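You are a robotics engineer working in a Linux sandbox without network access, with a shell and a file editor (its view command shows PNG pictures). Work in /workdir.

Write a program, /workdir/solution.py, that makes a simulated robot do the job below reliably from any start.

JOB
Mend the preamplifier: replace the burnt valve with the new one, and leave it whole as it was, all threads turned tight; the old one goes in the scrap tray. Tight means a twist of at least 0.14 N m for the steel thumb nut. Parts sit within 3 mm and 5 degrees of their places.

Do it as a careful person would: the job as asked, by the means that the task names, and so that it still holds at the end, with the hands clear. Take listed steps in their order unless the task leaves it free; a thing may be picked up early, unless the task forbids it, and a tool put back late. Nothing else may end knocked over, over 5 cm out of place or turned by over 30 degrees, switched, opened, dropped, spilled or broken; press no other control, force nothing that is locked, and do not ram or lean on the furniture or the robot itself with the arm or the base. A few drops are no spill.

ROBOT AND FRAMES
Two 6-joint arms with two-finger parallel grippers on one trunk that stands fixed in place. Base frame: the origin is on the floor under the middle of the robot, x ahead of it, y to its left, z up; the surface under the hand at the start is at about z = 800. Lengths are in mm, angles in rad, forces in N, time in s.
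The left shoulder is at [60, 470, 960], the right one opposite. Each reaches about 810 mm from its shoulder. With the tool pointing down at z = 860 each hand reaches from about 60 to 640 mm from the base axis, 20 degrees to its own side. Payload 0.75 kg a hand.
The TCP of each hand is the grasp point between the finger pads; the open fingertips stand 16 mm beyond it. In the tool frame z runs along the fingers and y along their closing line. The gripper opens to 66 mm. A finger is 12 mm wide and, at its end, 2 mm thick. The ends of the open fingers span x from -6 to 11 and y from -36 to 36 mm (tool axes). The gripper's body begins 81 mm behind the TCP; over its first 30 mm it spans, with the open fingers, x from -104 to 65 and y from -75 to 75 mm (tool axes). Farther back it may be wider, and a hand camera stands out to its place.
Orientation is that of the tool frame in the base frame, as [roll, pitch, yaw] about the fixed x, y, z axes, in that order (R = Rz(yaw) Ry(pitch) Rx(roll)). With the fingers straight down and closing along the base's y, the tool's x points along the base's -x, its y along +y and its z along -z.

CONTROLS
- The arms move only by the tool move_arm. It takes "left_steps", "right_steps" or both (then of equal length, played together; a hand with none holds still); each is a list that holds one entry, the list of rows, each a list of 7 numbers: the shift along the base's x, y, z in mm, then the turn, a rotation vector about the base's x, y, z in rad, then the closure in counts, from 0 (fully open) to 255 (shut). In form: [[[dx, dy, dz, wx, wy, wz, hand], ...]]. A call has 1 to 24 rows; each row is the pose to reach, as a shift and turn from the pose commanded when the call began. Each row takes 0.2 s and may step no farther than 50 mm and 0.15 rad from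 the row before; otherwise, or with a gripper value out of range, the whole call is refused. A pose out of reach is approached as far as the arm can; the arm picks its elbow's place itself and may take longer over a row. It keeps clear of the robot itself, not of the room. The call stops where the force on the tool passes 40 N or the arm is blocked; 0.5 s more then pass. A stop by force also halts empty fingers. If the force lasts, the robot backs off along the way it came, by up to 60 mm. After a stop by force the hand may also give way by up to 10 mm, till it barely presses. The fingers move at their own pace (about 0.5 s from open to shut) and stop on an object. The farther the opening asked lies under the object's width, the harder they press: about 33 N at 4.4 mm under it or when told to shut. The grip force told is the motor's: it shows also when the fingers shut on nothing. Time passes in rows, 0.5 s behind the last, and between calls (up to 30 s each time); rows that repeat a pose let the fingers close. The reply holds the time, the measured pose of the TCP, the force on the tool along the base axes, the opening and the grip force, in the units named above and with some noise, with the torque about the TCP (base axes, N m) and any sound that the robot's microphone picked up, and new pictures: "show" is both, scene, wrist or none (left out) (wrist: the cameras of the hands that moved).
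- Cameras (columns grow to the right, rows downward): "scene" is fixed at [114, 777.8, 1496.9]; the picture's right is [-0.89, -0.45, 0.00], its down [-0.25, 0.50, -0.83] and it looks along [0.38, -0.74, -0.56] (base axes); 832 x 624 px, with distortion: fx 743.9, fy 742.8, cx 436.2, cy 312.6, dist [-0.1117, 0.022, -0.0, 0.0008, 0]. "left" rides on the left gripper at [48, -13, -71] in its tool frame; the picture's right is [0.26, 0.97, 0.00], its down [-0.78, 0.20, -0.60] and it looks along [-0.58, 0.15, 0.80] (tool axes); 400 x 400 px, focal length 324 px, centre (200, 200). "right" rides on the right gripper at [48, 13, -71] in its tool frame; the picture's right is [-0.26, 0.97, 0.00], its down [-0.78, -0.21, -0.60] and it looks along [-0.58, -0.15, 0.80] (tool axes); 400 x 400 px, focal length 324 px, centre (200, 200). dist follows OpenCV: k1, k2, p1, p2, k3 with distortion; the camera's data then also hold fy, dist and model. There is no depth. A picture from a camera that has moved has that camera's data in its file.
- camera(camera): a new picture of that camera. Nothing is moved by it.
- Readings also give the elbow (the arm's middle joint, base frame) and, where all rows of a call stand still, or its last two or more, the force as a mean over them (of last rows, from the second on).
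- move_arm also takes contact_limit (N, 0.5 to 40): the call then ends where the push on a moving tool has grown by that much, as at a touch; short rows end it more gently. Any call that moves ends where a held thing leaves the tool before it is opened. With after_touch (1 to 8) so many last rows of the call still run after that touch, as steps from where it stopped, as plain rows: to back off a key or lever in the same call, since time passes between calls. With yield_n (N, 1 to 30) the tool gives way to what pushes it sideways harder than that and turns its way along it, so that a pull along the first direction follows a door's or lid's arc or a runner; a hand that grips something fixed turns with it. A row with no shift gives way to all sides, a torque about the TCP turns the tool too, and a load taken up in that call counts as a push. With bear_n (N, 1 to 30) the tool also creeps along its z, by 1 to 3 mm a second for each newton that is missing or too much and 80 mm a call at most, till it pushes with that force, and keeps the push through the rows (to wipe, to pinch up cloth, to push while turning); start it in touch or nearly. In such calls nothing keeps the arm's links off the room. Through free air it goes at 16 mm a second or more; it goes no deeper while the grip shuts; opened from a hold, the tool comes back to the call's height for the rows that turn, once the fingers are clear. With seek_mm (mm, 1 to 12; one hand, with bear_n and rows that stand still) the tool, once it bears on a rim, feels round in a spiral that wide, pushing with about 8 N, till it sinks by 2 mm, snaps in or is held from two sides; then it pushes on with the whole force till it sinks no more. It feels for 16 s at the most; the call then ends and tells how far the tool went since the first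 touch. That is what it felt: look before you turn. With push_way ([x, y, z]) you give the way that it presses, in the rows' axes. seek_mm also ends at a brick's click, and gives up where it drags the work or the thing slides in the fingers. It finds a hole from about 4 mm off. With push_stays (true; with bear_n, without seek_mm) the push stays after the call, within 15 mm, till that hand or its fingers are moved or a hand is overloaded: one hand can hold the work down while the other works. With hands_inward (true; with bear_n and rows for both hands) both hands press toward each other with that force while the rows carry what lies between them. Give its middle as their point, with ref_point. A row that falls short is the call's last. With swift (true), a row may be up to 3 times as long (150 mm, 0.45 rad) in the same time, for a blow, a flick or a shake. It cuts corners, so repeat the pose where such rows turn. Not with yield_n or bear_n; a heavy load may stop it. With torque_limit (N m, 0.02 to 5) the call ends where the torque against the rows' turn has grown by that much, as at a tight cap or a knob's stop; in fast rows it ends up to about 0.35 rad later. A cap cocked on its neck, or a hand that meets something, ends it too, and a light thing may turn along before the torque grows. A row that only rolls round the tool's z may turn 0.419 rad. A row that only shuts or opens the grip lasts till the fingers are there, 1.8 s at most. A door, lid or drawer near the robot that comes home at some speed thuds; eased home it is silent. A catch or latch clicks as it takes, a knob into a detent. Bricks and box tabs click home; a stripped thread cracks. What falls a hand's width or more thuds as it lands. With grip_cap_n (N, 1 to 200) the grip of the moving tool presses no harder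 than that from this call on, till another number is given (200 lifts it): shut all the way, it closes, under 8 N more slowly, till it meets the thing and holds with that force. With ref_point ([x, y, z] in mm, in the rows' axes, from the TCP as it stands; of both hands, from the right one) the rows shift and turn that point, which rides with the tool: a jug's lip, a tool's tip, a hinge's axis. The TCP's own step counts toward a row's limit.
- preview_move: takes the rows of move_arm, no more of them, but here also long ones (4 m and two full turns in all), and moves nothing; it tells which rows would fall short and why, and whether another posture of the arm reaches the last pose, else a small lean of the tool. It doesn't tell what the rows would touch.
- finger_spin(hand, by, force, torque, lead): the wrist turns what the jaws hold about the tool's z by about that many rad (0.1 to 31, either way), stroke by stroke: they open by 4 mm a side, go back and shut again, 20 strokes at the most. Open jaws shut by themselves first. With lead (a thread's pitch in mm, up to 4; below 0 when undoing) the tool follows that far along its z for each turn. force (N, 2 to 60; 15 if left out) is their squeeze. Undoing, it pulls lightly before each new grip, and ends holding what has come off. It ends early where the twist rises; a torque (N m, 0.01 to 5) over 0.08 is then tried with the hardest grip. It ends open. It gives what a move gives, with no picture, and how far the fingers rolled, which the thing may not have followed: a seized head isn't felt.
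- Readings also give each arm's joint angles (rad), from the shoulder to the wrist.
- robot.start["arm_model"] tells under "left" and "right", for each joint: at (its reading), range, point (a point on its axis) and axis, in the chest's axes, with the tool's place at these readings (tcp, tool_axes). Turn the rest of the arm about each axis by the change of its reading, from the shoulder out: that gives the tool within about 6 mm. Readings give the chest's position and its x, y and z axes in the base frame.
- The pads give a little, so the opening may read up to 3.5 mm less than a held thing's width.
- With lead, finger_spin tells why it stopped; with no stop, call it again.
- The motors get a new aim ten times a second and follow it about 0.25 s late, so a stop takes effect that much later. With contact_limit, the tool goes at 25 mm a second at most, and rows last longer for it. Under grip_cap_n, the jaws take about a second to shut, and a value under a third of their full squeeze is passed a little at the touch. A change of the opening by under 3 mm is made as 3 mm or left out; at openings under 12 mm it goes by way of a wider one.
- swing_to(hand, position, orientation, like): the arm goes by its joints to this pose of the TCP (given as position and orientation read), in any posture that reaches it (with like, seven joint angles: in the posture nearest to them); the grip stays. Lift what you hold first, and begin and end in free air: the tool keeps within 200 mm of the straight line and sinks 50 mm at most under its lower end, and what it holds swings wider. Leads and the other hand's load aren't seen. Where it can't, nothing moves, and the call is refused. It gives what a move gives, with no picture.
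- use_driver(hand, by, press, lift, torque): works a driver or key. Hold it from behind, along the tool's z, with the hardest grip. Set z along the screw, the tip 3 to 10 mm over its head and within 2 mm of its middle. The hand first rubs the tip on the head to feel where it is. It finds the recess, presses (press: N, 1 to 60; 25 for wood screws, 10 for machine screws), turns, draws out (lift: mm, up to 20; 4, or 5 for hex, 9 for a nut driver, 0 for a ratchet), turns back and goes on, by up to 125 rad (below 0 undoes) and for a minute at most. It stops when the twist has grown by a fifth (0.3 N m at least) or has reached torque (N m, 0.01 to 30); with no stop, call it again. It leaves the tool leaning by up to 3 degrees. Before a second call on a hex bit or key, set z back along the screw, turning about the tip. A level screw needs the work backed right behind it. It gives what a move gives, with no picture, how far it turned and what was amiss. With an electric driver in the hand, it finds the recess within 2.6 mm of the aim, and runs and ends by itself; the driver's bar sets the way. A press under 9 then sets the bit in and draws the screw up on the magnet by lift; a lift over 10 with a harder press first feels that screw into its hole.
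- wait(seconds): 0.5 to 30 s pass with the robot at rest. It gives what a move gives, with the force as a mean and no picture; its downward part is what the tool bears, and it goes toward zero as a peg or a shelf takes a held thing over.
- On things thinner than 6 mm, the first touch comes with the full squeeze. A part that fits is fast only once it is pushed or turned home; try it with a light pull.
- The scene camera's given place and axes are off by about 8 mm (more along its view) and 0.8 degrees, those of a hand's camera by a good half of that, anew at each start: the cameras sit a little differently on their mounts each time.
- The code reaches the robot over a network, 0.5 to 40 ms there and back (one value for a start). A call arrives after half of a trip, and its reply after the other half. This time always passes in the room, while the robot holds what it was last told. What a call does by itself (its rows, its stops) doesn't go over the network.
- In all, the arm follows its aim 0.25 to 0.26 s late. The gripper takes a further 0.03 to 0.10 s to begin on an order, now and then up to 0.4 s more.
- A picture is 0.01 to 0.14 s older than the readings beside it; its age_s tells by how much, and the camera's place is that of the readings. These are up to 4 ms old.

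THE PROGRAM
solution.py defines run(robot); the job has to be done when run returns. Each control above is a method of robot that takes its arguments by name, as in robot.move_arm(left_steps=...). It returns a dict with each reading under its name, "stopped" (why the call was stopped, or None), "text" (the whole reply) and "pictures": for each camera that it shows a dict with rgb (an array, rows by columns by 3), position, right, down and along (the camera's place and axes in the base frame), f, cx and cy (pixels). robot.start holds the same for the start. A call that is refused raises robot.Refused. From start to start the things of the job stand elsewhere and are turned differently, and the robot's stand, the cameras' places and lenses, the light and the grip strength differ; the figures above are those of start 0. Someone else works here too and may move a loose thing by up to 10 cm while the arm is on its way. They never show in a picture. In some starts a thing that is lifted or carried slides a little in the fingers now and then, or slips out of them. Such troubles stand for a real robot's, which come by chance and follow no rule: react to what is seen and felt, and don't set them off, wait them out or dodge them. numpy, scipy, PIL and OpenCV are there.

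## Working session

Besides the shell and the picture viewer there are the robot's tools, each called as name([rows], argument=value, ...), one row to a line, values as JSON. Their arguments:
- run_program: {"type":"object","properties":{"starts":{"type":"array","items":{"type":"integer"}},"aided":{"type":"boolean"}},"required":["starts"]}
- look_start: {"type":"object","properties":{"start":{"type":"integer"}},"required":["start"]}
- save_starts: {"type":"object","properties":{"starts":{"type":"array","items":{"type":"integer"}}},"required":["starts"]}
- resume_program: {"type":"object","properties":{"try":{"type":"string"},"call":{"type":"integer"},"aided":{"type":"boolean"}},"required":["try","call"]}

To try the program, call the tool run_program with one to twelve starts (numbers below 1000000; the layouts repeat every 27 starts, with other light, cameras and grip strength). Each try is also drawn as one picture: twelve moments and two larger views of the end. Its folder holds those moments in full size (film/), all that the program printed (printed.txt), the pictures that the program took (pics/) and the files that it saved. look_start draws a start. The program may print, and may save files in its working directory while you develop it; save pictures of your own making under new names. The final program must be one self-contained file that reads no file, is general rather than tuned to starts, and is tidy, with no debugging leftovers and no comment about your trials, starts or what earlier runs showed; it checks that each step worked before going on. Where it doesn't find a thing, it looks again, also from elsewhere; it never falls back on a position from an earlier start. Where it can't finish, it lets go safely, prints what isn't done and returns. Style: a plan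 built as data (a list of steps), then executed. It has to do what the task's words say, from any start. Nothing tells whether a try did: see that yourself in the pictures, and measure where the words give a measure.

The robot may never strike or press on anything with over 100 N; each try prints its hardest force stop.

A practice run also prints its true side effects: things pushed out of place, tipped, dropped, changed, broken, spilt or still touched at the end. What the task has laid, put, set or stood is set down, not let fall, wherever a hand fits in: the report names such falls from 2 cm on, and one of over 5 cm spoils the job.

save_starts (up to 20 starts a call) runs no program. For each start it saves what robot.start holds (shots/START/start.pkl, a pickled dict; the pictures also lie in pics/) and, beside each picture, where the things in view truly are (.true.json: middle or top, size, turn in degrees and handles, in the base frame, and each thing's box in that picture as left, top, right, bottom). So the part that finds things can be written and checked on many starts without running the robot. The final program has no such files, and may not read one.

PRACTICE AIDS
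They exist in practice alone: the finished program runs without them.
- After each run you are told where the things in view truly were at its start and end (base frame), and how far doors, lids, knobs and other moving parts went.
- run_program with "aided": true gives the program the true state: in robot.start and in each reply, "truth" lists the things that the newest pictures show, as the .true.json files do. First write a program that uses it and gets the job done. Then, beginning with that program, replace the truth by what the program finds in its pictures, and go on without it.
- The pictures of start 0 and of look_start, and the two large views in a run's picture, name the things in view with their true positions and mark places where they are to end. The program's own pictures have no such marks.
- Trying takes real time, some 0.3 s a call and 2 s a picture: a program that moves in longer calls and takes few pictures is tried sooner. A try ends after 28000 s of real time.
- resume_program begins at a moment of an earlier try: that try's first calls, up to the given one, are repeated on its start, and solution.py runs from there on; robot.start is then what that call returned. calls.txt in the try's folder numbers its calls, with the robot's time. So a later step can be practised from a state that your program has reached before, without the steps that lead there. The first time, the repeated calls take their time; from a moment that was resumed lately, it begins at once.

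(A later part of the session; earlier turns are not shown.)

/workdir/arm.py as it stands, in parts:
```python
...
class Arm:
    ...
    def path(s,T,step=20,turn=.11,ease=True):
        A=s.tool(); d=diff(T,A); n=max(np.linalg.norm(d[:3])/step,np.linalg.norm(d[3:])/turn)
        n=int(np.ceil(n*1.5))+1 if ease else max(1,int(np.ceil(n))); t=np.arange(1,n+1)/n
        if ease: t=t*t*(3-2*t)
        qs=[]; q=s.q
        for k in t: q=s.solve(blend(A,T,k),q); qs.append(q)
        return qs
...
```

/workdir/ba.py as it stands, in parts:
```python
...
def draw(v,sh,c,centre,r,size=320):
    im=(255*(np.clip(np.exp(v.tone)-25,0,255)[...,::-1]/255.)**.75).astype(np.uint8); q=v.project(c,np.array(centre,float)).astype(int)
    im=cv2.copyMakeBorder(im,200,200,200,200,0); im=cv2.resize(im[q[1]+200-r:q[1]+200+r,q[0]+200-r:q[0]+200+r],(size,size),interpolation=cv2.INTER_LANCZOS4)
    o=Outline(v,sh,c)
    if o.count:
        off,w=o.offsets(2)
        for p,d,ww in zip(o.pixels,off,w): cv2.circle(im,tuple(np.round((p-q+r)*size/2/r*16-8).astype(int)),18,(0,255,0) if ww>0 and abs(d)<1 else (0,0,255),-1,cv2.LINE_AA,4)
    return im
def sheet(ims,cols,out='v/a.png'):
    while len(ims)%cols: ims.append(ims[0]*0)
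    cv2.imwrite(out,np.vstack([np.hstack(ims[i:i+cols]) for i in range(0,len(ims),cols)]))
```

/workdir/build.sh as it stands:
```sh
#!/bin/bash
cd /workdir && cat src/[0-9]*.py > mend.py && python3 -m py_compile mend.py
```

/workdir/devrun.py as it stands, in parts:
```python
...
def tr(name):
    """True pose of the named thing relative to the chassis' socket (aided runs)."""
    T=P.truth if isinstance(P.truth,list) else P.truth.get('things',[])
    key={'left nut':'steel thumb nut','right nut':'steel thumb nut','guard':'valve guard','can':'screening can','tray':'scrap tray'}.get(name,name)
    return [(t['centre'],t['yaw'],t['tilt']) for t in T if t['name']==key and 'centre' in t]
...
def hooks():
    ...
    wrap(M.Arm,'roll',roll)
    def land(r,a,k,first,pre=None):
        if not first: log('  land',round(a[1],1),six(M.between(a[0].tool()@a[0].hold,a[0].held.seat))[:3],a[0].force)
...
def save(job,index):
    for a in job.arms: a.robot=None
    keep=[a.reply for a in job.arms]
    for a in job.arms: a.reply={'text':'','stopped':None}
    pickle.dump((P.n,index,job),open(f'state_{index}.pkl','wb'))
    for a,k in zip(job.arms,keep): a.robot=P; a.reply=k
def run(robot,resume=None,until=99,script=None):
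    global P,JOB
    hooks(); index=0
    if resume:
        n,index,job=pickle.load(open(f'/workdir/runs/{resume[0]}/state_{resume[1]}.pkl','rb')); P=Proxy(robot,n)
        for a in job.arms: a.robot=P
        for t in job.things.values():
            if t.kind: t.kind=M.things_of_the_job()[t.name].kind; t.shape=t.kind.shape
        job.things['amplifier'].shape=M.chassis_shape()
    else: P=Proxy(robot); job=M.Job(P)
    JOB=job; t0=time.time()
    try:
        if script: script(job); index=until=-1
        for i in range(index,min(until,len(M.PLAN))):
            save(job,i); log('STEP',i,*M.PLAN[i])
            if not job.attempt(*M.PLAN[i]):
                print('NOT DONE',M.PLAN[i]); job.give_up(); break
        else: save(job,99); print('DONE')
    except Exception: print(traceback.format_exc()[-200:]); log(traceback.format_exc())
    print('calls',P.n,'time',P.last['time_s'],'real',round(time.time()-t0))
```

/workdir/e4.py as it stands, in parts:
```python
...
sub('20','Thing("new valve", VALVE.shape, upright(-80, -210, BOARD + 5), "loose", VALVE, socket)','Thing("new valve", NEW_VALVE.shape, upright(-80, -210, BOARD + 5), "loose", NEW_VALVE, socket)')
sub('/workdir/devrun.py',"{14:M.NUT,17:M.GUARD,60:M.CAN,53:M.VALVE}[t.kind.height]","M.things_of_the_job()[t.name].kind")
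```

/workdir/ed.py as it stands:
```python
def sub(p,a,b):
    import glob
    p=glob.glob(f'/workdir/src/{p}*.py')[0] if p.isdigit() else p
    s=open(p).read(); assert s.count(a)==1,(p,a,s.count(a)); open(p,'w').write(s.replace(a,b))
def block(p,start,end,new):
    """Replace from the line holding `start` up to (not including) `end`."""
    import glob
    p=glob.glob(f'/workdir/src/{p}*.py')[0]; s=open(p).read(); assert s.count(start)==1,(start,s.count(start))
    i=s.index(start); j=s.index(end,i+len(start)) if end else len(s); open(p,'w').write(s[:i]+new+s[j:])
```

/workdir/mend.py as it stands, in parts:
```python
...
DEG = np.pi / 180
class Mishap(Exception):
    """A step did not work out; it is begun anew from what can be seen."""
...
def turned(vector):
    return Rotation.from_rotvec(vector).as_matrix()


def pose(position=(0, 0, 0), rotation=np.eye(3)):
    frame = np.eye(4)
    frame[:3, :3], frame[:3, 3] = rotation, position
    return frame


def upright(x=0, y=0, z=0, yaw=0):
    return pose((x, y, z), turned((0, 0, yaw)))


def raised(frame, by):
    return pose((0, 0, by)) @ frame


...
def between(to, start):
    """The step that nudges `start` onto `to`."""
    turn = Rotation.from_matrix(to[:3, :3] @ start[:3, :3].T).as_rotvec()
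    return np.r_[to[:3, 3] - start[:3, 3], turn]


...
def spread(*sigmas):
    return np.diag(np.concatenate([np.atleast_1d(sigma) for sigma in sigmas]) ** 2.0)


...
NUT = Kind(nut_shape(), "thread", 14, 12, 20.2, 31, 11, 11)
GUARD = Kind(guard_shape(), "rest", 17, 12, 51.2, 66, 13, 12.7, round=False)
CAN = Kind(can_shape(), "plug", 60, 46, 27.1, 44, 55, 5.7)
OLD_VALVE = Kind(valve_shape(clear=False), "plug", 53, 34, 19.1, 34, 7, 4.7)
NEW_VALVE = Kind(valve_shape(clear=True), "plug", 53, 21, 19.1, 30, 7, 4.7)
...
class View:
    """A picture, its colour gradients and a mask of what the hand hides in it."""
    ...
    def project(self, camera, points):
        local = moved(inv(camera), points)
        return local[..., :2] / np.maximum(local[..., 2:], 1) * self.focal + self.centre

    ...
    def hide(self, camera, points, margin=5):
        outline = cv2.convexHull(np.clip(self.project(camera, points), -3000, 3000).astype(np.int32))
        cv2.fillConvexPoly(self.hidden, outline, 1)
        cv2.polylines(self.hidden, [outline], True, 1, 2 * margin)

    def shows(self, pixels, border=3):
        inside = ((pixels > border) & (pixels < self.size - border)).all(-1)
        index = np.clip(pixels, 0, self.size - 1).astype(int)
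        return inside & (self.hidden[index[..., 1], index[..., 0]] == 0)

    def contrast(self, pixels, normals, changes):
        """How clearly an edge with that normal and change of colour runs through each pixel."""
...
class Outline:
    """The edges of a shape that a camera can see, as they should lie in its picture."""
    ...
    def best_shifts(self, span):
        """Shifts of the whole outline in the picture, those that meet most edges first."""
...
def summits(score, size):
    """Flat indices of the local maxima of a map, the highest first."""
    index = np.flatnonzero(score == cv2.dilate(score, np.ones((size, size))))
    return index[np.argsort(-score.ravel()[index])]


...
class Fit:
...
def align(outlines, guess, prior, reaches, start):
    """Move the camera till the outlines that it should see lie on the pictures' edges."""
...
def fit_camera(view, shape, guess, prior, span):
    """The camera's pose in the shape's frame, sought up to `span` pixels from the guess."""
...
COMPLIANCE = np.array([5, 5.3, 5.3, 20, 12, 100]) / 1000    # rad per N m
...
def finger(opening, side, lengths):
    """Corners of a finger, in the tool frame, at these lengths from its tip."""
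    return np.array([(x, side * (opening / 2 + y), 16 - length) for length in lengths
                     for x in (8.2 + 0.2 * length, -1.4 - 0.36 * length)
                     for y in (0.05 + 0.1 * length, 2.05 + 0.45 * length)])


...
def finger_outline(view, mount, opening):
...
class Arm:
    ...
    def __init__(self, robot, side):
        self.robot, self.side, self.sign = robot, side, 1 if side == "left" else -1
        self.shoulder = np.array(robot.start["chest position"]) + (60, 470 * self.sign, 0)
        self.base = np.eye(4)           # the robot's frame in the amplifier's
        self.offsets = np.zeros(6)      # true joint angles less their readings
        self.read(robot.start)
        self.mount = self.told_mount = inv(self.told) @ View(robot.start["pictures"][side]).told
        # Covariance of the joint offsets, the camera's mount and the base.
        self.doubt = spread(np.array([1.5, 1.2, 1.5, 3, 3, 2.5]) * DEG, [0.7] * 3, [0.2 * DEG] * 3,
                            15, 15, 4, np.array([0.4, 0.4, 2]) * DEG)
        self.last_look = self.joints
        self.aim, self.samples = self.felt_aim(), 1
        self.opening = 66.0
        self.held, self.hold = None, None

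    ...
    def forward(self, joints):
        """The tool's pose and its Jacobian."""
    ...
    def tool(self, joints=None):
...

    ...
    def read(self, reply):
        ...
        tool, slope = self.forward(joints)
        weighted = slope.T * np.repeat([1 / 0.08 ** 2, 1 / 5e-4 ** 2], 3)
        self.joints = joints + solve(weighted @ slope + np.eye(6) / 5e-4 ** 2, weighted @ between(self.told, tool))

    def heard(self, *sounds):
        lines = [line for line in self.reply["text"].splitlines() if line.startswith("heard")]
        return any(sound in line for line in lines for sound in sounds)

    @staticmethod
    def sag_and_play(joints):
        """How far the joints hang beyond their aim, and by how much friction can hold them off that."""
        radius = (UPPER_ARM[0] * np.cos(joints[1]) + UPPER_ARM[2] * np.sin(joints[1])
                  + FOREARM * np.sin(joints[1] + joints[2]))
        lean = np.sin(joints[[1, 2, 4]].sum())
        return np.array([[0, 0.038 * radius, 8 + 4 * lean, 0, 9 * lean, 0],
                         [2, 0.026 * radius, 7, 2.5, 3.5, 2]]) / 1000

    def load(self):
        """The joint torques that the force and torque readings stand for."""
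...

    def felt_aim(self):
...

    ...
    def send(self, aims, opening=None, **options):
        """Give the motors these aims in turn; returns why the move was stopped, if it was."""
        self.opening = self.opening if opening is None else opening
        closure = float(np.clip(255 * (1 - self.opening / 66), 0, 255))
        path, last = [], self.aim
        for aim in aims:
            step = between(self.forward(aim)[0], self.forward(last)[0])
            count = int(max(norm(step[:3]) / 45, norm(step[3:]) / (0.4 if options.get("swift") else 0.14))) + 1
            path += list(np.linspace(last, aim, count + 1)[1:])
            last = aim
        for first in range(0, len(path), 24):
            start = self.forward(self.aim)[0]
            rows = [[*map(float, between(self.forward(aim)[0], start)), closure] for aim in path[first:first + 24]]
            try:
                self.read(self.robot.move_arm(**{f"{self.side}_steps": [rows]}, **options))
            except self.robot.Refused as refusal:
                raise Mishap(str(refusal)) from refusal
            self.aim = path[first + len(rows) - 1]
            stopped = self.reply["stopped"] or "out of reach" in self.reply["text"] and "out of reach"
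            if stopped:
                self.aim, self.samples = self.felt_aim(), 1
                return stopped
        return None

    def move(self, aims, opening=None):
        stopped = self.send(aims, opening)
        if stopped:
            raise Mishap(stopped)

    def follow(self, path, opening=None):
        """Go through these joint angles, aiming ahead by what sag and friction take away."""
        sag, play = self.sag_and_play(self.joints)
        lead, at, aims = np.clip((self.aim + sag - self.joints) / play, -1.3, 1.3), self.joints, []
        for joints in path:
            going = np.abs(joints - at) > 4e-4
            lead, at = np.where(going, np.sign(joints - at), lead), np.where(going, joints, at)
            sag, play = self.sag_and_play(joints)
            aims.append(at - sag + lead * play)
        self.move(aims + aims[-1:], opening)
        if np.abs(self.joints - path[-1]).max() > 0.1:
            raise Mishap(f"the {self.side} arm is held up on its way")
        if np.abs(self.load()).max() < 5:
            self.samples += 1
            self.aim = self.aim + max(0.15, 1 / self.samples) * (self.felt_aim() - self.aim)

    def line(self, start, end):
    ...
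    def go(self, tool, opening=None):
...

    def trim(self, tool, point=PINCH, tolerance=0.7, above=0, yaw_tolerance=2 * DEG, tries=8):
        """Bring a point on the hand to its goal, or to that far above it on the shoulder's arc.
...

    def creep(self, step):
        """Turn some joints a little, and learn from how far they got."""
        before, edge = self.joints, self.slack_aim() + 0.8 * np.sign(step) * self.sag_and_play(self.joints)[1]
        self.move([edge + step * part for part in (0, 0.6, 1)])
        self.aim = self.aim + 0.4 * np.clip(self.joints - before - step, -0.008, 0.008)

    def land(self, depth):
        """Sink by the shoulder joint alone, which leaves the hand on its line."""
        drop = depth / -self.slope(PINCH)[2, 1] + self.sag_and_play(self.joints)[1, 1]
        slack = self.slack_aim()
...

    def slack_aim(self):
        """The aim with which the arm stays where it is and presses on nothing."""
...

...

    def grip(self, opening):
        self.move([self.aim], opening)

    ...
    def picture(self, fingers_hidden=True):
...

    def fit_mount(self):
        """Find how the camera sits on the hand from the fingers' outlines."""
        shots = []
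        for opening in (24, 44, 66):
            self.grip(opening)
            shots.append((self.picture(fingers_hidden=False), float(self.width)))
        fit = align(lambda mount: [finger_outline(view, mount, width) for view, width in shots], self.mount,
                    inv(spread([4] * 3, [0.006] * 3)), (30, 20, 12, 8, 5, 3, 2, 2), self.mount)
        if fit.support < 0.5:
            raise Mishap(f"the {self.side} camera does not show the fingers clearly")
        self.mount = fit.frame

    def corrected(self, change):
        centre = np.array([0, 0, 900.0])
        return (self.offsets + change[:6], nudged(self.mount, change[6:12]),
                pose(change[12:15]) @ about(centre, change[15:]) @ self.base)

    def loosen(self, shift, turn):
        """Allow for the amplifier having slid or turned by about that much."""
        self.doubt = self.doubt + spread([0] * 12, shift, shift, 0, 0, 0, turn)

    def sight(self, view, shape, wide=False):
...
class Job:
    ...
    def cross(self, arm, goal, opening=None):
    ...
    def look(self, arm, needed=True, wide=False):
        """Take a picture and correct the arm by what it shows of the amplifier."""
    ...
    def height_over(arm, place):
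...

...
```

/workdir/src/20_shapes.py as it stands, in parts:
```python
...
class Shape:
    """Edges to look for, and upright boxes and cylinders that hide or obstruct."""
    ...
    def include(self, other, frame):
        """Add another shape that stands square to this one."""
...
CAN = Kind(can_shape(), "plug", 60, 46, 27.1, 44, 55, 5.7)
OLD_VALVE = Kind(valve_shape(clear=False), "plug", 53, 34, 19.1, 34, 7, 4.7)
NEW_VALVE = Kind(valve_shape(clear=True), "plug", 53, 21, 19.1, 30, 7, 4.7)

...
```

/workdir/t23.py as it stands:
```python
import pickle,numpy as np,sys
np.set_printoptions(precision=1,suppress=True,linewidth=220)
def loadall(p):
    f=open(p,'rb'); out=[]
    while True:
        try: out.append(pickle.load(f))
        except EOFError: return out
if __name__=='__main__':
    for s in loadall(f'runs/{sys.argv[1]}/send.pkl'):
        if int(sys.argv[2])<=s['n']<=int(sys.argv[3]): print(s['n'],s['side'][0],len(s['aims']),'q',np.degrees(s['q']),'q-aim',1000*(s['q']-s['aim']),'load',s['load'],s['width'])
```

```bash
cd /workdir; cat runs/024_start24/calls.txt | cut -c1-200; cat runs/024_start24/pics/011_right.json; python3 - <<'E'
import pickle
f=open('runs/024_start24/send.pkl','rb')
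while 1:
    try: d=pickle.load(f); print(d['n'],d['side'],d['width'],d['stop'])
    except EOFError: break
E
cat ba.py | head -60; ls shots | head -50 | tr '\n' ' '
```

```text
1 1.2 s move_arm
2 1.2 s camera
3 2.1 s move_arm
4 2.2 s camera
5 3.1 s move_arm
6 3.2 s camera
7 4.2 s move_arm
8 4.2 s camera
9 5.2 s move_arm
10 5.2 s camera
11 6.2 s move_arm
12 6.2 s camera
{"position": [252.4, -458.3, 1228.3], "right": [0.2566, 0.9665, -0.007], "down": [0.7846, -0.204, 0.5853], "along": [0.5643, -0.1558, -0.8107], "f": 323.5, "cx": 200.0, "cy": 200.0, "age_s": 0.032}1 left 24.2 None
3 left 44.2 None
5 left 66.0 None
7 right 24.4 None
9 right 44.4 None
11 right 66.0 None
import numpy as np,cv2
from mend import *
def adjust(views,make,p0,sig,camsig=(.4,.4,.4,.002,.002,.002),reaches=(4,3,3,2,2,2,1.5),quiet=False):
    """views: (View, camera in shape frame). make(p)->Shape with a fixed number of edges."""
    names=list(p0); p=np.array([p0[k] for k in names],float); s=np.array([sig.get(k,sig['*']) for k in names]); cams=[c.copy() for v,c in views]; n=len(p)
    mk=lambda q:make(dict(zip(names,q)))
    for reach in reaches:
        H=np.diag(1/s**2); g=(np.array([p0[k] for k in names])-p)/s**2; keep=[]; sup=[]
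        sh=mk(p); shs=[mk(p+.01*e) for e in np.eye(n)]
        for (v,c0),c in zip(views,cams):
            o=Outline(v,sh,c)
            if o.count<8: keep.append(None); continue
            E=sh.edges_from(c[:3,3])[:,:3]; idx=np.array([np.argmin(norm(E-q,axis=1)) for q in o.points])
            off,w=o.offsets(reach); A=o.sensitivity()
            B=np.stack([((v.project(c,t.edges_from(c[:3,3])[idx,:3])-o.pixels)*o.normals).sum(1)/.01 for t in shs],1)
            tr=w/(1+(off/(.4*reach))**2)**2; P=np.diag(1/np.array(camsig)**2); 
            AA=A.T@(tr[:,None]*A)+P; AB=A.T@(tr[:,None]*B); ga=A.T@(tr*off)-P@between(c,c0)
            H+=B.T@(tr[:,None]*B)-AB.T@solve(AA,AB); g+=B.T@(tr*off)-AB.T@solve(AA,ga); keep.append((AA,AB,ga)); sup.append(np.mean(w*(abs(off)<1)))
        d=solve(H,g); p=p+d
        cams=[c if k is None else nudged(c,solve(k[0],k[2]-k[1]@d)) for c,k in zip(cams,keep)]
    sd=np.sqrt(np.diag(inv(H)))
    if not quiet: print({k:(round(float(a),2),round(float(b),2)) for k,a,b in zip(names,p,sd)}); print('support',np.round(sup,2))
    return dict(zip(names,p)),cams
def draw(v,sh,c,centre,r,size=320):
    im=(255*(np.clip(np.exp(v.tone)-25,0,255)[...,::-1]/255.)**.75).astype(np.uint8); q=v.project(c,np.array(centre,float)).astype(int)
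    im=cv2.copyMakeBorder(im,200,200,200,200,0); im=cv2.resize(im[q[1]+200-r:q[1]+200+r,q[0]+200-r:q[0]+200+r],(size,size),interpolation=cv2.INTER_LANCZOS4)
    o=Outline(v,sh,c)
    if o.count:
        off,w=o.offsets(2)
        for p,d,ww in zip(o.pixels,off,w): cv2.circle(im,tuple(np.round((p-q+r)*size/2/r*16-8).astype(int)),18,(0,255,0) if ww>0 and abs(d)<1 else (0,0,255),-1,cv2.LINE_AA,4)
    return im
def sheet(ims,cols,out='v/a.png'):
    while len(ims)%cols: ims.append(ims[0]*0)
    cv2.imwrite(out,np.vstack([np.hstack(ims[i:i+cols]) for i in range(0,len(ims),cols)]))
0 1 10 11 12 13 14 15 16 17 18 19 2 20 21 22 23 24 25 26 3 4 5 6 7 8 9 
```

```bash
cd /workdir; cat > t40.py <<'E'
import json,glob,time,sys
from ba import *
np.set_printoptions(precision=1,suppress=True,linewidth=220)
def pic(f):
    d=json.load(open(f[:-4]+'.json')); d['rgb']=cv2.imread(f)[...,::-1].copy(); return d
def nominal(side):
    s=1 if side=='left' else -1
    R=np.array([[.26*s,.97,0],[-.78,.205*s,-.6],[-.58,.152*s,.8]]).T; u,_,vt=np.linalg.svd(R); return pose((48,-13*s,-71),u@vt)
for run in sorted(glob.glob('runs/024_*')+glob.glob('runs/022_*')):
    for side in('left','right'):
        fs=sorted(glob.glob(f'{run}/pics/*_{side}.png'))[1:4]
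        shots=[(View(pic(f)),w) for f,w in zip(fs,(24.3,44.3,66))]
        m=nominal(side); t=time.time(); out=[]
        for st in [(0,0,0)]+list(product((-5,5),repeat=3)):
            fit=align(lambda mount:[finger_outline(v,mount,w) for v,w in shots],m,inv(spread([4]*3,[.006]*3)),(30,20,12,8,5,3,2,2) if not any(st) else (20,12,8,5,3,2,2),pose(st)@m)
            out.append((round(fit.support,2),between(fit.frame,m)[:3]))
        b=max(out,key=lambda o:o[0])
        print(run[5:],side,out[0],b,[o[0] for o in out[1:]],round(time.time()-t,1))
E
python3 t40.py 2>&1 | sed 's/np.float64//g;s/array//g'
```

```text
022_start0 left ((0.83), ([-1.8,  2. , 10.3])) ((0.83), ([-1.8,  2. , 10.3])) [(0.13), (0.18), (0.27), (0.31), (0.2), (0.2), (0.83), (0.2)] 0.9
022_start0 right ((0.97), ([0.1, 6. , 3. ])) ((0.97), ([0.1, 6. , 3. ])) [(0.04), (0.12), (0.25), (0.45), (0.04), (0.09), (0.97), (0.97)] 0.9
022_start18 left ((0.75), ([-0.3,  3.5,  2.4])) ((0.75), ([-0.3,  3.5,  2.4])) [(0.11), (0.16), (0.27), (0.43), (0.18), (0.13), (0.75), (0.15)] 0.9
022_start18 right ((0.89), ([-4.7, -1.7,  6.5])) ((0.89), ([-4.7, -1.7,  6.5])) [(0.34), (0.41), (0.28), (0.2), (0.18), (0.13), (0.17), (0.12)] 0.9
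022_start19 left ((0.87), ([ 2.6,  2.1, -4.3])) ((0.87), ([ 2.6,  2.1, -4.3])) [(0.1), (0.12), (0.21), (0.38), (0.24), (0.31), (0.87), (0.2)] 0.9
022_start19 right ((0.89), ([2.1, 1.4, 3.6])) ((0.89), ([2.1, 1.4, 3.6])) [(0.1), (0.12), (0.15), (0.15), (0.21), (0.28), (0.89), (0.89)] 0.8
022_start6 left ((0.83), ([1.2, 3.5, 3.9])) ((0.83), ([1.2, 3.5, 3.9])) [(0.09), (0.13), (0.22), (0.27), (0.18), (0.2), (0.83), (0.83)] 0.9
022_start6 right ((0.81), ([-0.3, -0.4,  4.1])) ((0.81), ([-0.3, -0.4,  4.1])) [(0.23), (0.4), (0.11), (0.19), (0.17), (0.22), (0.34), (0.13)] 1.0
024_start0 left ((0.83), ([-1.8,  2. , 10.3])) ((0.83), ([-1.8,  2. , 10.3])) [(0.12), (0.18), (0.26), (0.3), (0.2), (0.21), (0.83), (0.2)] 1.0
024_start0 right ((0.97), ([0.1, 6. , 3. ])) ((0.97), ([0.1, 6. , 3. ])) [(0.04), (0.12), (0.26), (0.45), (0.05), (0.08), (0.97), (0.97)] 1.0
024_start13 left ((0.94), ([ 2. ,  3. , -6.3])) ((0.94), ([ 2. ,  3. , -6.3])) [(0.12), (0.1), (0.42), (0.48), (0.22), (0.11), (0.94), (0.45)] 1.0
024_start13 right ((0.97), ([ 5.2,  2.4, -8.1])) ((0.97), ([ 5.2,  2.4, -8.1])) [(0.12), (0.2), (0.24), (0.27), (0.34), (0.25), (0.97), (0.48)] 1.0
024_start18 left ((0.75), ([-0.3,  3.5,  2.4])) ((0.75), ([-0.3,  3.5,  2.4])) [(0.11), (0.16), (0.27), (0.53), (0.18), (0.14), (0.75), (0.15)] 0.9
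024_start18 right ((0.89), ([-4.7, -1.7,  6.5])) ((0.89), ([-4.7, -1.7,  6.5])) [(0.34), (0.41), (0.28), (0.19), (0.18), (0.13), (0.17), (0.12)] 0.8
024_start19 left ((0.87), ([ 2.6,  2.1, -4.3])) ((0.87), ([ 2.6,  2.1, -4.3])) [(0.1), (0.12), (0.21), (0.38), (0.24), (0.3), (0.87), (0.2)] 0.9
024_start19 right ((0.89), ([2.1, 1.4, 3.6])) ((0.89), ([2.1, 1.4, 3.6])) [(0.1), (0.12), (0.15), (0.15), (0.21), (0.28), (0.89), (0.89)] 0.8
024_start24 left ((0.95), ([-0.6,  0.9,  8.2])) ((0.95), ([-0.6,  0.9,  8.2])) [(0.08), (0.16), (0.14), (0.23), (0.18), (0.18), (0.4), (0.2)] 0.9
024_start24 right ((0.99), ([-3.8,  4.9,  3.6])) ((0.99), ([-3.8,  4.9,  3.6])) [(0.19), (0.2), (0.99), (0.99), (0.13), (0.08), (0.99), (0.27)] 0.9
024_start6 left ((0.84), ([1.2, 3.5, 3.9])) ((0.84), ([1.2, 3.5, 3.9])) [(0.09), (0.13), (0.22), (0.28), (0.18), (0.2), (0.84), (0.84)] 0.9
024_start6 right ((0.81), ([-0.3, -0.4,  4.1])) ((0.81), ([-0.3, -0.4,  4.1])) [(0.23), (0.4), (0.1), (0.19), (0.17), (0.22), (0.34), (0.13)] 0.9
```

```bash
cd /workdir; cat > t41.py <<'E'
import json,glob,time,sys
from ba import *
from t40h import *
def fitm(shots,m):
    def outlines(mount): return [finger_outline(v,mount,w) for v,w in shots]
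    fits=[]
    for depth in (-9,-4.5,0,4.5,9):
        start=m@pose((0,0,depth))
        o=outlines(start)[0]
        for shift in o.best_shifts(44)[:2]:
            fits.append(align(outlines,m,inv(spread([4]*3,[.006]*3)),(12,8,5,3,2,2),start@pose((*-shift*85/o.view.focal,0))))
    return fits
rng=np.random.default_rng(0)
for run in sorted(glob.glob('runs/024_*')):
    for side in('left','right'):
        fs=sorted(glob.glob(f'{run}/pics/*_{side}.png'))[1:4]
        shots=[(View(pic(f)),w) for f,w in zip(fs,(24.3,44.3,66))]
        for k in range(2):
            m=nominal(side); t=time.time(); d=rng.normal(0,3,3)*k
            fits=fitm(shots,pose(d)@m); b=max(fits,key=lambda f:f.support)
            print(run[5:],side,d,between(b.frame,m)[:3],np.array([f.support*100 for f in fits]).astype(int),round(time.time()-t,1))
E
head -9 t40.py > t40h.py; python3 t41.py
```

```text
Traceback (most recent call last):
  File "/workdir/t41.py", line 3, in <module>
    from t40h import *
  File "/workdir/t40h.py", line 9
    for run in sorted(glob.glob('runs/024_*')+glob.glob('runs/022_*')):
                                                                       ^
IndentationError: expected an indented block after 'for' statement on line 9
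```

```bash
cd /workdir; head -8 t40.py > t40h.py; python3 t41.py
```

```text
024_start0 left [ 0. -0.  0.] [-1.8  2.  10.3] [83 17 82 25 82 82 83 30 83 31] 1.1
024_start0 left [ 0.3 -1.6  1.1] [-1.8  2.  10.3] [83 18 83 31 83 83 83 83 83 31] 1.1
024_start0 right [ 0.  0. -0.] [0.1 6.  3. ] [96 96 96 28 96 30 96 96 96 96] 1.0
024_start0 right [-3.8 -1.9  0.1] [0. 6. 3.] [96 30 96 30 96 45 96 26 96 38] 1.0
024_start13 left [-0. -0. -0.] [ 2.   3.  -6.3] [94 26 94 29 94 94 94 47 63 22] 1.0
024_start13 left [-2.2 -1.6 -0.9] [ 2.   3.  -6.3] [94 25 94 29 94 29 94 46 68 20] 1.0
024_start13 right [ 0.  0. -0.] [ 5.2  2.4 -8.1] [96 47 96 47 96 96 37 96 38 31] 1.1
024_start13 right [ 4.1 -2.   1.1] [ 5.2  2.3 -8.1] [96 38 96 49 96 96 73 39 38 29] 1.0
024_start18 left [ 0.  0. -0.] [-0.3  3.5  2.4] [74 74 74 16 74 19 74 25 75 41] 1.0
024_start18 left [-2.8 -1.4  0.7] [-0.4  3.5  2.4] [74 16 74 19 74 25 74 27 74 32] 1.0
024_start18 right [-0. -0. -0.] [-4.7 -1.7  6.5] [89 56 89 89 89 32 89 19 89 25] 1.1
024_start18 right [1.6 0.6 1.1] [-4.7 -1.7  6.5] [36 89 89 89 89 39 89 25 89 26] 1.1
024_start19 left [-0. -0.  0.] [ 2.6  2.1 -4.2] [86 18 86 24 86 27 86 30 36 35] 1.1
024_start19 left [ 4.5 -3.8  4.5] [ 2.6  2.  -4.3] [86 86 86 27 86 28 35 29 35 29] 1.1
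024_start19 right [0. 0. 0.] [2.1 1.4 3.6] [88 28 88 25 88 24 88 23 88 23] 1.1
024_start19 right [-0.9  4.4  5.9] [2.1 1.5 3.7] [90 90 90 24 90 27 90 33 34 49] 1.0
024_start24 left [0. 0. 0.] [-0.6  0.9  8.2] [95 95 95 95 95 95 95 19 95 19] 1.1
024_start24 left [-3.6 -0.   2. ] [-0.7  0.9  8.2] [95 95 95 95 95 14 95 21 95 18] 1.1
024_start24 right [-0.  0.  0.] [-3.8  4.9  3.6] [98 98 98 19 98 15 98 15 98 27] 1.0
024_start24 right [ 2.1 -3.6 -2. ] [-3.8  4.9  3.6] [98 98 98 15 98 18 98 15 98 14] 1.1
024_start6 left [-0. -0.  0.] [1.2 3.5 3.9] [83 83 83 83 83 16 83 26 83 28] 1.1
024_start6 left [-1.5  1.  -0.8] [1.2 3.5 3.9] [83 83 83 83 83 82 83 27 82 43] 1.0
024_start6 right [0. 0. 0.] [-0.3 -0.4  4.1] [81 25 81 81 81 17 81 25 81 15] 1.1
024_start6 right [-6.6  0.2  2.1] [-0.4 -0.4  4.2] [80 80 80 21 80 13 46 80 65 47] 1.0
```

```bash
cd /workdir; grep -l seek_mm runs/*/solution.py *.py 2>/dev/null; grep -l bear_n runs/*/solution.py *.py 2>/dev/null; cat solution.py; cat t24.py t27.py; cat runs/027_start19/printed.txt | head -40
```

```text
import sys; sys.path.insert(0,'/workdir')
from mend import *
import devrun,pickle
def script(job):
    v=job.things['new valve']; a=job.fetch(v,[v.seat]); 
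    job.best_turn=lambda arm,thing,place,hold: upright(*place[:3,3],-90*DEG)
    seat=job.hover(a,v); del job.best_turn; devrun.save(job,50); out=[]
    rng=np.random.default_rng(0)
    for k in range(36):
        x,y=(0,0) if k<3 else rng.uniform(-1.6,1.6,2)
        mouth=pose((x,y,4.7))@seat
        a.trim(mouth@inv(a.hold),a.hold,.6,4,3*DEG,3)
        a.land(job.height_over(a,mouth)+2); p0=(a.tool()@a.hold)[:3,3]-(0,0,862)
        a.pull(a.slack_aim(),-9); p1=(a.tool()@a.hold)[:3,3]-(0,0,862); f=a.force
        a.picture(); t=devrun.tr('new valve')[0]
        out.append((p0,p1,f,t)); devrun.log('PECK',p0,p1,f,t)
        a.go(raised(mouth,6)@inv(a.hold))
        if k%6==5: job.check_hold(a,job.look(a))
    pickle.dump(out,open('pecks.pkl','wb'))
def run(robot): devrun.run(robot,resume=('024_start19',6),script=script)
from t23 import *
import mend as M
S=[s for s in loadall(f'runs/{sys.argv[1]}/send.pkl') if int(sys.argv[2])<=s['n']<=int(sys.argv[3])]
np.set_printoptions(precision=0,suppress=True,linewidth=220,formatter={'float':lambda x:f'{x:4.0f}'})
for s in S:
    sag,play=M.Arm.sag_and_play(s['q'])
    print(s['n'],len(s['aims']),'daim',1000*(s['aims'][-1]-s['aim0']),'dq',1000*(s['q']-s['q0']),'lag',1000*(s['q']-s['aim']-sag),'felt',1000*M.COMPLIANCE*s['load'])
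import pickle,sys,glob,numpy as np
np.set_printoptions(precision=1,suppress=True,linewidth=220)
for f in sorted(glob.glob(f'runs/{sys.argv[1]}/ov/*.pkl')):
    n,cam,guess,fr,side,w,mount,held,ne,pics,truth=pickle.load(open(f,'rb'))
    if int(sys.argv[2])<=n<=int(sys.argv[3]):
        T=truth if isinstance(truth,list) else truth['things']
        print(n,held,[(t['name'][:9],t['centre'],t['yaw'],t['tilt']) for t in T if any(k in t['name'] for k in sys.argv[4:]) and 'centre' in t])
DONE
calls 522 time 686.1 real 501
```

```bash
cd /workdir; cat > e1.py <<'E'
from ed import *
block('40','    @staticmethod\n    def sag_and_play','        radius =','''    def sag_and_play(self, joints):
        """How far the joints hang beyond their aim, and by how much friction can hold them off that."""
''')
sub('40','''        return np.array([[0, 0.038 * radius, 8 + 4 * lean, 0, 9 * lean, 0],
                         [2, 0.026 * radius, 7, 2.5, 3.5, 2]]) / 1000
''','''        return np.array([(0, 0.038 * radius, 8 + 4 * lean, 0, 9 * lean, 0),
                         (2, 0.026 * radius, 7, 2.5, 3.5, 2) * self.friction]) / 1000
''')
sub('40','''        self.last_look = self.joints
        self.aim''','''        self.last_look = self.joints
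        self.friction = np.full(6, 0.85)
        self.aim''')
sub('40','''                return stopped
        return None

    def move''','''                return stopped
        self.samples += 1
        unloaded = np.abs(COMPLIANCE * self.load()) < 1.6 * self.sag_and_play(self.joints)[1] + 0.003
        self.aim = self.aim + unloaded * max(0.15, 1 / self.samples) * (self.felt_aim() - self.aim)
        return None

    def move''')
sub('40','''        if np.abs(self.load()).max() < 5:
            self.samples += 1
            self.aim = self.aim + max(0.15, 1 / self.samples) * (self.felt_aim() - self.aim)
''','')
block('40','    def creep','    def land','''    def creep(self, step):
        """Turn some joints a little, and learn their friction from how far they get."""
        before, play = self.joints, self.sag_and_play(self.joints)[1]
        edge = self.slack_aim() + np.sign(step) * play
        self.move([edge + step * part for part in (0, 0.6, 1)])
        excess = np.clip(np.sign(step) * (self.joints - before - step) / play, -0.6, 0.6)
        self.friction = np.clip(self.friction * (1 - 0.3 * excess), 0.4, 1.5)

''')
block('40','    def fit_mount','    def corrected','''    def fit_mount(self):
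        """Find how the camera sits on the hand from the fingers' outlines."""
        shots, fits = [], []
        for opening in (24, 44, 66):
            self.grip(opening)
            shots.append((self.picture(fingers_hidden=False), float(self.width)))

        def outlines(mount):
            return [finger_outline(view, mount, width) for view, width in shots]

        for depth in (-9, -4.5, 0, 4.5, 9):
            start = self.told_mount @ pose((0, 0, depth))
            outline = outlines(start)[0]
            start = start @ pose((*outline.best_shifts(44)[0] * -85 / outline.view.focal, 0))
            fits.append(align(outlines, self.told_mount, inv(spread([4] * 3, [0.006] * 3)), (12, 8, 5, 3, 2, 2), start))
        fit = max(fits, key=Fit.merit)
        if fit.support < 0.5:
            raise Mishap(f"the {self.side} camera does not show the fingers clearly")
        self.mount = fit.frame

''')
sub('40','''    def grip(self, opening):''','''    def lifting(self):
        """The upward force that the shoulder joint's torque stands for, its friction included."""
        return -1000 * self.load()[1] / self.forward(self.joints)[1][2, 1]

    def grip(self, opening):''')
sub('20','''"plug", 53, 34, 19.1, 34, 7, 4.7)''','''"plug", 53, 34, 19.1, 34, 8, 7.4)''')
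sub('20','''"plug", 53, 21, 19.1, 30, 7, 4.7)''','''"plug", 53, 24, 19.1, 30, 8, 7.4)''')
sub('devrun.py','''        for a in job.arms: a.robot=P
''','''        for a in job.arms:
            a.robot=P
            if not hasattr(a,'friction'): a.friction=np.full(6,.85)
''')
E
python3 e1.py; ./build.sh; ls runs/027_start19; grep -n "hover" runs/027_start19/trace.txt; sed -i 's/M.Arm.sag_and_play(s\[.q.\])/M.Arm.sag_and_play(type("A",(),{"friction":np.ones(6)}),s["q"])/' t24.py
```

```text
calls.txt
film
film.png
follow.pkl
ov
pecks.pkl
pics
printed.txt
send.pkl
solution.py
state_50.pkl
state_99.pkl
trace.txt
12: 289   464   hover new valve left pinch [  0.4   3.2 898.6] yaw -90 tilt 0 [ 1.1 -1.3  4.3] 19.1 
```

```bash
cd /workdir; cat > solution.py <<'E'
import sys; sys.path.insert(0,'/workdir')
from mend import *
import devrun,pickle
def script(job):
    v=job.things['new valve']; a=job.left; seat=upright(0,0,862,-90*DEG)
    for x,y in ((2,0),(0,-2.5),(-1.5,1.5),(0,2.5),(-2.5,0)):
        mouth=pose((x,y,7.4))@seat
        a.trim(mouth@inv(a.hold),a.hold,.6,4,3*DEG,3)
        a.land(job.height_over(a,mouth)+1); p0=(a.tool()@a.hold)[:3,3]-(0,0,862)
        a.send([a.aim]*2,bear_n=9,seek_mm=4); a.aim=a.felt_aim()
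        p1=(a.tool()@a.hold)[:3,3]-(0,0,862); txt=a.reply['text']
        a.picture(); t=devrun.tr('new valve')[0]
        print(p0,p1,a.force,t,[l for l in txt.split('\n') if not l.startswith(('left','right','chest'))])
        a.go(raised(mouth,6)@inv(a.hold))
        job.look(a)
def run(robot): devrun.run(robot,resume=('027_start19',50),script=script)
E
echo
```

```text
(no output)
```

resume_program(try="027_start19", call=289, aided=true)

```text
start 19: the program ran to its end; ended at 572 s after 40 calls; force stops 0; side effects: new valve is still touched; picture: runs/028_start19/film.png
truly, at the start (base frame, mm): valve guard middle [390.0, 165.0, 933.0], turned -90.0 degrees; tall valve middle [390.0, 215.0, 898.0], turned -90.0 degrees; tall valve middle [390.0, 115.0, 898.0], turned -90.0 degrees; new valve middle [310.0, -45.0, 846.0], turned 90.0 degrees; screening can middle [390.0, 165.0, 891.0], turned -90.0 degrees; steel thumb nut middle [390.0, 255.0, 949.0], turned -90.0 degrees; steel thumb nut middle [390.0, 75.0, 949.0], turned -90.0 degrees; burnt valve middle [390.0, 165.0, 889.0], turned -90.0 degrees; scrap tray top [440.0, -55.0, 819.0], turned 90.0 degrees; preamplifier chassis middle [414.0, 165.0, 884.0], turned -90.0 degrees; repair board middle [380.0, 195.0, 813.0], turned -90.0 degrees; scrap tray middle [440.0, -55.0, 828.0], turned 90.0 degrees; preamplifier leaflet middle [630.0, 330.0, 933.0], turned -90.0 degrees
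truly, at the end (base frame, mm): valve guard middle [407.0, 414.0, 823.0], turned -91.0 degrees; tall valve middle [388.0, 215.0, 898.0], turned -90.0 degrees; tall valve middle [388.0, 115.0, 898.0], turned -90.0 degrees; new valve middle [386.0, 162.0, 909.0], turned 61.0 degrees; screening can middle [289.0, 475.0, 845.0], turned -31.0 degrees; steel thumb nut middle [291.0, 355.0, 822.0], turned 37.0 degrees; steel thumb nut middle [294.0, 416.0, 822.0], turned 5.0 degrees; burnt valve middle [440.0, -50.0, 829.0], turned -33.0 degrees; scrap tray top [440.0, -55.0, 819.0], turned 90.0 degrees; preamplifier chassis middle [413.0, 165.0, 884.0], turned -90.0 degrees; repair board middle [380.0, 195.0, 813.0], turned -90.0 degrees; scrap tray middle [440.0, -55.0, 828.0], turned 90.0 degrees; preamplifier leaflet middle [630.0, 330.0, 933.0], turned -90.0 degrees; map sheet middle [350.0, -530.0, 800.0], its own corners [[455.0, -381.0, 800.0], [245.0, -381.0, 800.0], [245.0, -678.0, 800.0], [455.0, -678.0, 800.0]], 100% lying open; box tag middle [600.0, -410.0, 800.0], turned -86.0 degrees; box tag middle [600.0, -485.0, 800.0], turned -95.0 degrees
[1.3 0.4 7.9] [-1.   0.2  1. ] [-5.4  4.7 -2.4] ([389.0, 164.0, 889.0], 61.0, 2) ['time_s: 484.9', 'the left tool went since the first touch: [-2.0, -0.3, -7.0]', 'heard: snap', 'stopped in row 2 (left hand): it sank and bears again, or is held from two sides; the commanded pose is now the measured one']
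[ 1.8 -0.8  7.2] [2.3 0.1 6.9] [-1.1  3.7 11.5] ([390.0, 155.0, 896.0], 61.0, 5) ['time_s: 508.4', 'the left tool went since the first touch: [0.1, 1.5, -0.3]']
[-6.4 -4.7  7.2] [-5.6 -3.3  6.3] [-3.2  7.  12.6] ([383.0, 161.0, 896.0], 63.0, 4) ['time_s: 531.9', 'the left tool went since the first touch: [0.3, 1.3, -0.4]']
[-3.1 -2.6  6.7] [-0.3 -0.3  4. ] [-9.7  7.7 11.7] ([389.0, 165.0, 894.0], 63.0, 1) ['time_s: 555.3', 'the left tool went since the first touch: [1.6, 4.3, -2.4]']
[4.2 4.1 7.7] [15.4  2.7  5.9] [ 4.7 -2.8 14. ] ([404.0, 167.0, 896.0], 61.0, 0) ['time_s: 571.1', 'the left tool went since the first touch: [9.6, -0.1, -0.2]']
DONE
calls 329 time 572.2 real 215
```

```bash
cd /workdir; cat > e2.py <<'E'
from ed import *
block('30','    def best_shifts','def summits','''    def meets(self, pixels, some=slice(None)):
        """How well the edges meet the picture's in each of several layouts (edges, layouts, 2)."""
        met = self.view.contrast(pixels, self.normals[some, None], self.changes[some, None])
        return np.mean(np.minimum(met, 0.1) * self.view.shows(pixels, 1), 0)

    def best_shifts(self, span):
        """Shifts of the whole outline in the picture, those that meet most edges first."""
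        steps = np.arange(-span, span + 1, 2.0)
        shifts = np.stack(np.meshgrid(steps, steps), -1).reshape(-1, 2)
        some = slice(None, None, max(1, self.count // 300))
        score = self.meets(self.pixels[some, None] + shifts, some).reshape(len(steps), -1).astype(np.float32)
        return shifts[summits(cv2.GaussianBlur(score, (0, 0), 0.7), 3)]


''')
block('30','def fit_thing','def blue_patches','''def camera_prior(eye, sigmas):
    """What is known of the camera in a thing's frame, if the thing may be off by the sigmas."""
    lever = np.eye(6)
    lever[:3, 3:] = -np.cross(np.eye(3), eye[:3, 3])
    return inv(lever @ spread(sigmas) @ lever.T)


def fit_thing(view, shape, camera, guess, sigmas, span):
    """A thing's pose near the guess, which may be off by the sigmas in the thing's own axes."""
    eye = inv(guess) @ camera
    fit = fit_camera(view, shape, eye, camera_prior(eye, sigmas), span)
    return Fit(camera @ inv(fit.frame), None, fit.support, fit.count)


def fit_slide(view, shape, camera, guess):
    """A gripped thing's pose as if it lay fast, and as if it had slid and swung between the pads."""
    eye = inv(guess) @ camera
    outline = Outline(view, shape, eye)
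    if outline.count < 15:
        return Fit(guess), Fit(guess)
    slides = np.array([pose((x, 0, z), turned((0, swing * DEG, 0))) for swing in np.arange(-15, 15.1, 1.5)
                       for x in np.arange(-4, 4.1, 0.5) for z in np.arange(-12, 6.1)])
    some = slice(None, None, max(1, outline.count // 100))
    points = np.einsum("kij,nj->nki", slides[:, :3, :3], outline.points[some]) + slides[:, :3, 3]
    score = outline.meets(view.project(eye, points), some)

    def settle(slide, sigmas):
        start = inv(slide) @ eye
        fit = align(lambda at: [Outline(view, shape, at)], start, camera_prior(start, sigmas), (4, 3, 2, 2), start)
        return Fit(camera @ inv(fit.frame), None, fit.support, fit.count)

    slid = [settle(slides[index], (1, 0.4, 1, 0.5 * DEG, 1.5 * DEG, 0.5 * DEG)) for index in np.argsort(-score)[:4]]
    return settle(np.eye(4), (0.3, 0.3, 0.4, 0.3 * DEG, 0.4 * DEG, 0.3 * DEG)), max(slid, key=Fit.merit)


''')
E
python3 e2.py; ./build.sh; cat > t42.py <<'E'
import pickle,glob,sys,time
from ba import *
np.set_printoptions(precision=1,suppress=True,linewidth=220)
ims=[]
K={20.2:NUT,51.2:GUARD,27.1:CAN}
for run in sys.argv[1:]:
  for f in sorted(glob.glob(f'runs/{run}/ov/*.pkl')):
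    n,cam,guess,fr,side,w,mount,held,ne,pics,truth=pickle.load(open(f,'rb'))
    if not held or norm(cam-mount)>1e-6: continue
    kind=[k for k in (NUT,GUARD,CAN,OLD_VALVE,NEW_VALVE) if len(k.shape.edges)==ne][0]; pz=21 if kind is NEW_VALVE else kind.pinch
    v=View(pics[side])
    for sd in(-1,1): v.hide(mount,finger(w,sd,(0,52)),2)
    pv=upright(z=pz); sh=Shape().include(kind.shape,inv(pv)); t=time.time()
    a,b=fit_slide(v,sh,cam,guess)
    d=[between(inv(guess)@x.frame@inv(pv),inv(pv))*[1,1,1,57.3,57.3,57.3] for x in(a,b)]
    print(run,n,kind.height,a.count,round(a.support,2),d[0],round(b.support,2),d[1],round(time.time()-t,1))
    ims.append(draw(v,sh,inv(b.frame)@cam,(0,0,0),100,250))
sheet(ims[:15],5)
E
python3 t42.py 024_start19 022_start19 024_start13
```

```text
Traceback (most recent call last):
  File "/workdir/t42.py", line 10, in <module>
    kind=[k for k in (NUT,GUARD,CAN,OLD_VALVE,NEW_VALVE) if len(k.shape.edges)==ne][0]; pz=21 if kind is NEW_VALVE else kind.pinch
         ~~~~~~~~~~~~~~~~~~~~~~~~~~~~~~~~~~~~~~~~~~~~~~~~~~~~~~~~~~~~~~~~~~~~~~~~~~^^^
IndexError: list index out of range
```

```bash
cd /workdir; python3 - <<'E'
s=open('t42.py').read()
s=s.replace("kind=[k for k in (NUT,GUARD,CAN,OLD_VALVE,NEW_VALVE) if len(k.shape.edges)==ne][0]; pz","kind=GUARD if w>40 else CAN if w>24 else NUT if w>19.7 else NEW_VALVE if side=='left' and n>270 else OLD_VALVE; pz")
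open('t42.py','w').write(s)
E
python3 t42.py 024_start19 024_start13
```

```text
024_start19 89 53 53 0.08 [ 0. -0.  0. -0. -0.  0.] 0.43 [ 10.    0.1  -7.3  -0.  -12.2  -0. ] 0.3
024_start19 163 53 50 0.08 [-0.  0. -0. -0. -0.  0.] 0.45 [-3.1 -0.1 -2.   0.   4.5 -0. ] 0.2
024_start19 187 17 202 0.46 [-0.2  0.3 -0.1  0.   0.4  0. ] 0.67 [ 2.7  0.2 -1.4  0.  -0.9  0.2] 0.4
024_start19 209 60 84 0.32 [ 0. -0.  0.  0. -0.  0.] 0.75 [0.8 0.4 0.4 0.1 0.3 0. ] 0.3
024_start19 236 53 53 0.3 [-0.  0.  0.  0.  0. -0.] 0.46 [-1.3 -0.   0.  -0.   3.1  0. ] 0.2
024_start19 287 53 84 0.26 [-0.  0. -0.  0. -0. -0.] 0.69 [-0.2  0.1 -9.1 -0.  -1.2  0. ] 0.3
024_start19 289 53 83 0.18 [-0.  0.  0.  0.  0.  0.] 0.62 [-0.4  0.  -8.9  0.  -1.6  0. ] 0.3
024_start19 314 53 84 0.18 [-0. -0. -0. -0. -0.  0.] 0.66 [-2.   0.2 -8.9 -0.1  1.5  0. ] 0.3
024_start19 330 53 83 0.17 [-0.  0. -0. -0.  0.  0.] 0.59 [-2.4  0.  -8.   0.   1.2 -0. ] 0.3
024_start19 352 53 84 0.23 [-0.  0. -0.  0.  0. -0.] 0.57 [-1.7  0.1 -6.8 -0.   0.2  0. ] 0.3
024_start19 368 53 82 0.25 [ 0.  0.  0.  0. -0.  0.] 0.52 [ -4.6  -0.1 -12.    0.1   7.3  -0. ] 0.3
024_start19 382 53 80 0.14 [ 0. -0.  0. -0. -0.  0.] 0.56 [-3.6 -0.1 -1.   0.  -1.5  0. ] 0.3
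024_start19 397 53 84 0.18 [-0.  0. -0. -0.  0. -0.] 0.65 [ 1.7  0.2 -4.7  0.1 -4.5  0. ] 0.4
024_start19 418 53 83 0.19 [-0.  0. -0.  0.  0.  0.] 0.49 [ -0.2   0.   -0.7   0.  -10.5   0. ] 0.4
024_start19 431 53 84 0.23 [-0.  0. -0.  0.  0.  0.] 0.51 [  2.    0.   -2.3  -0.  -14.9  -0. ] 0.3
```

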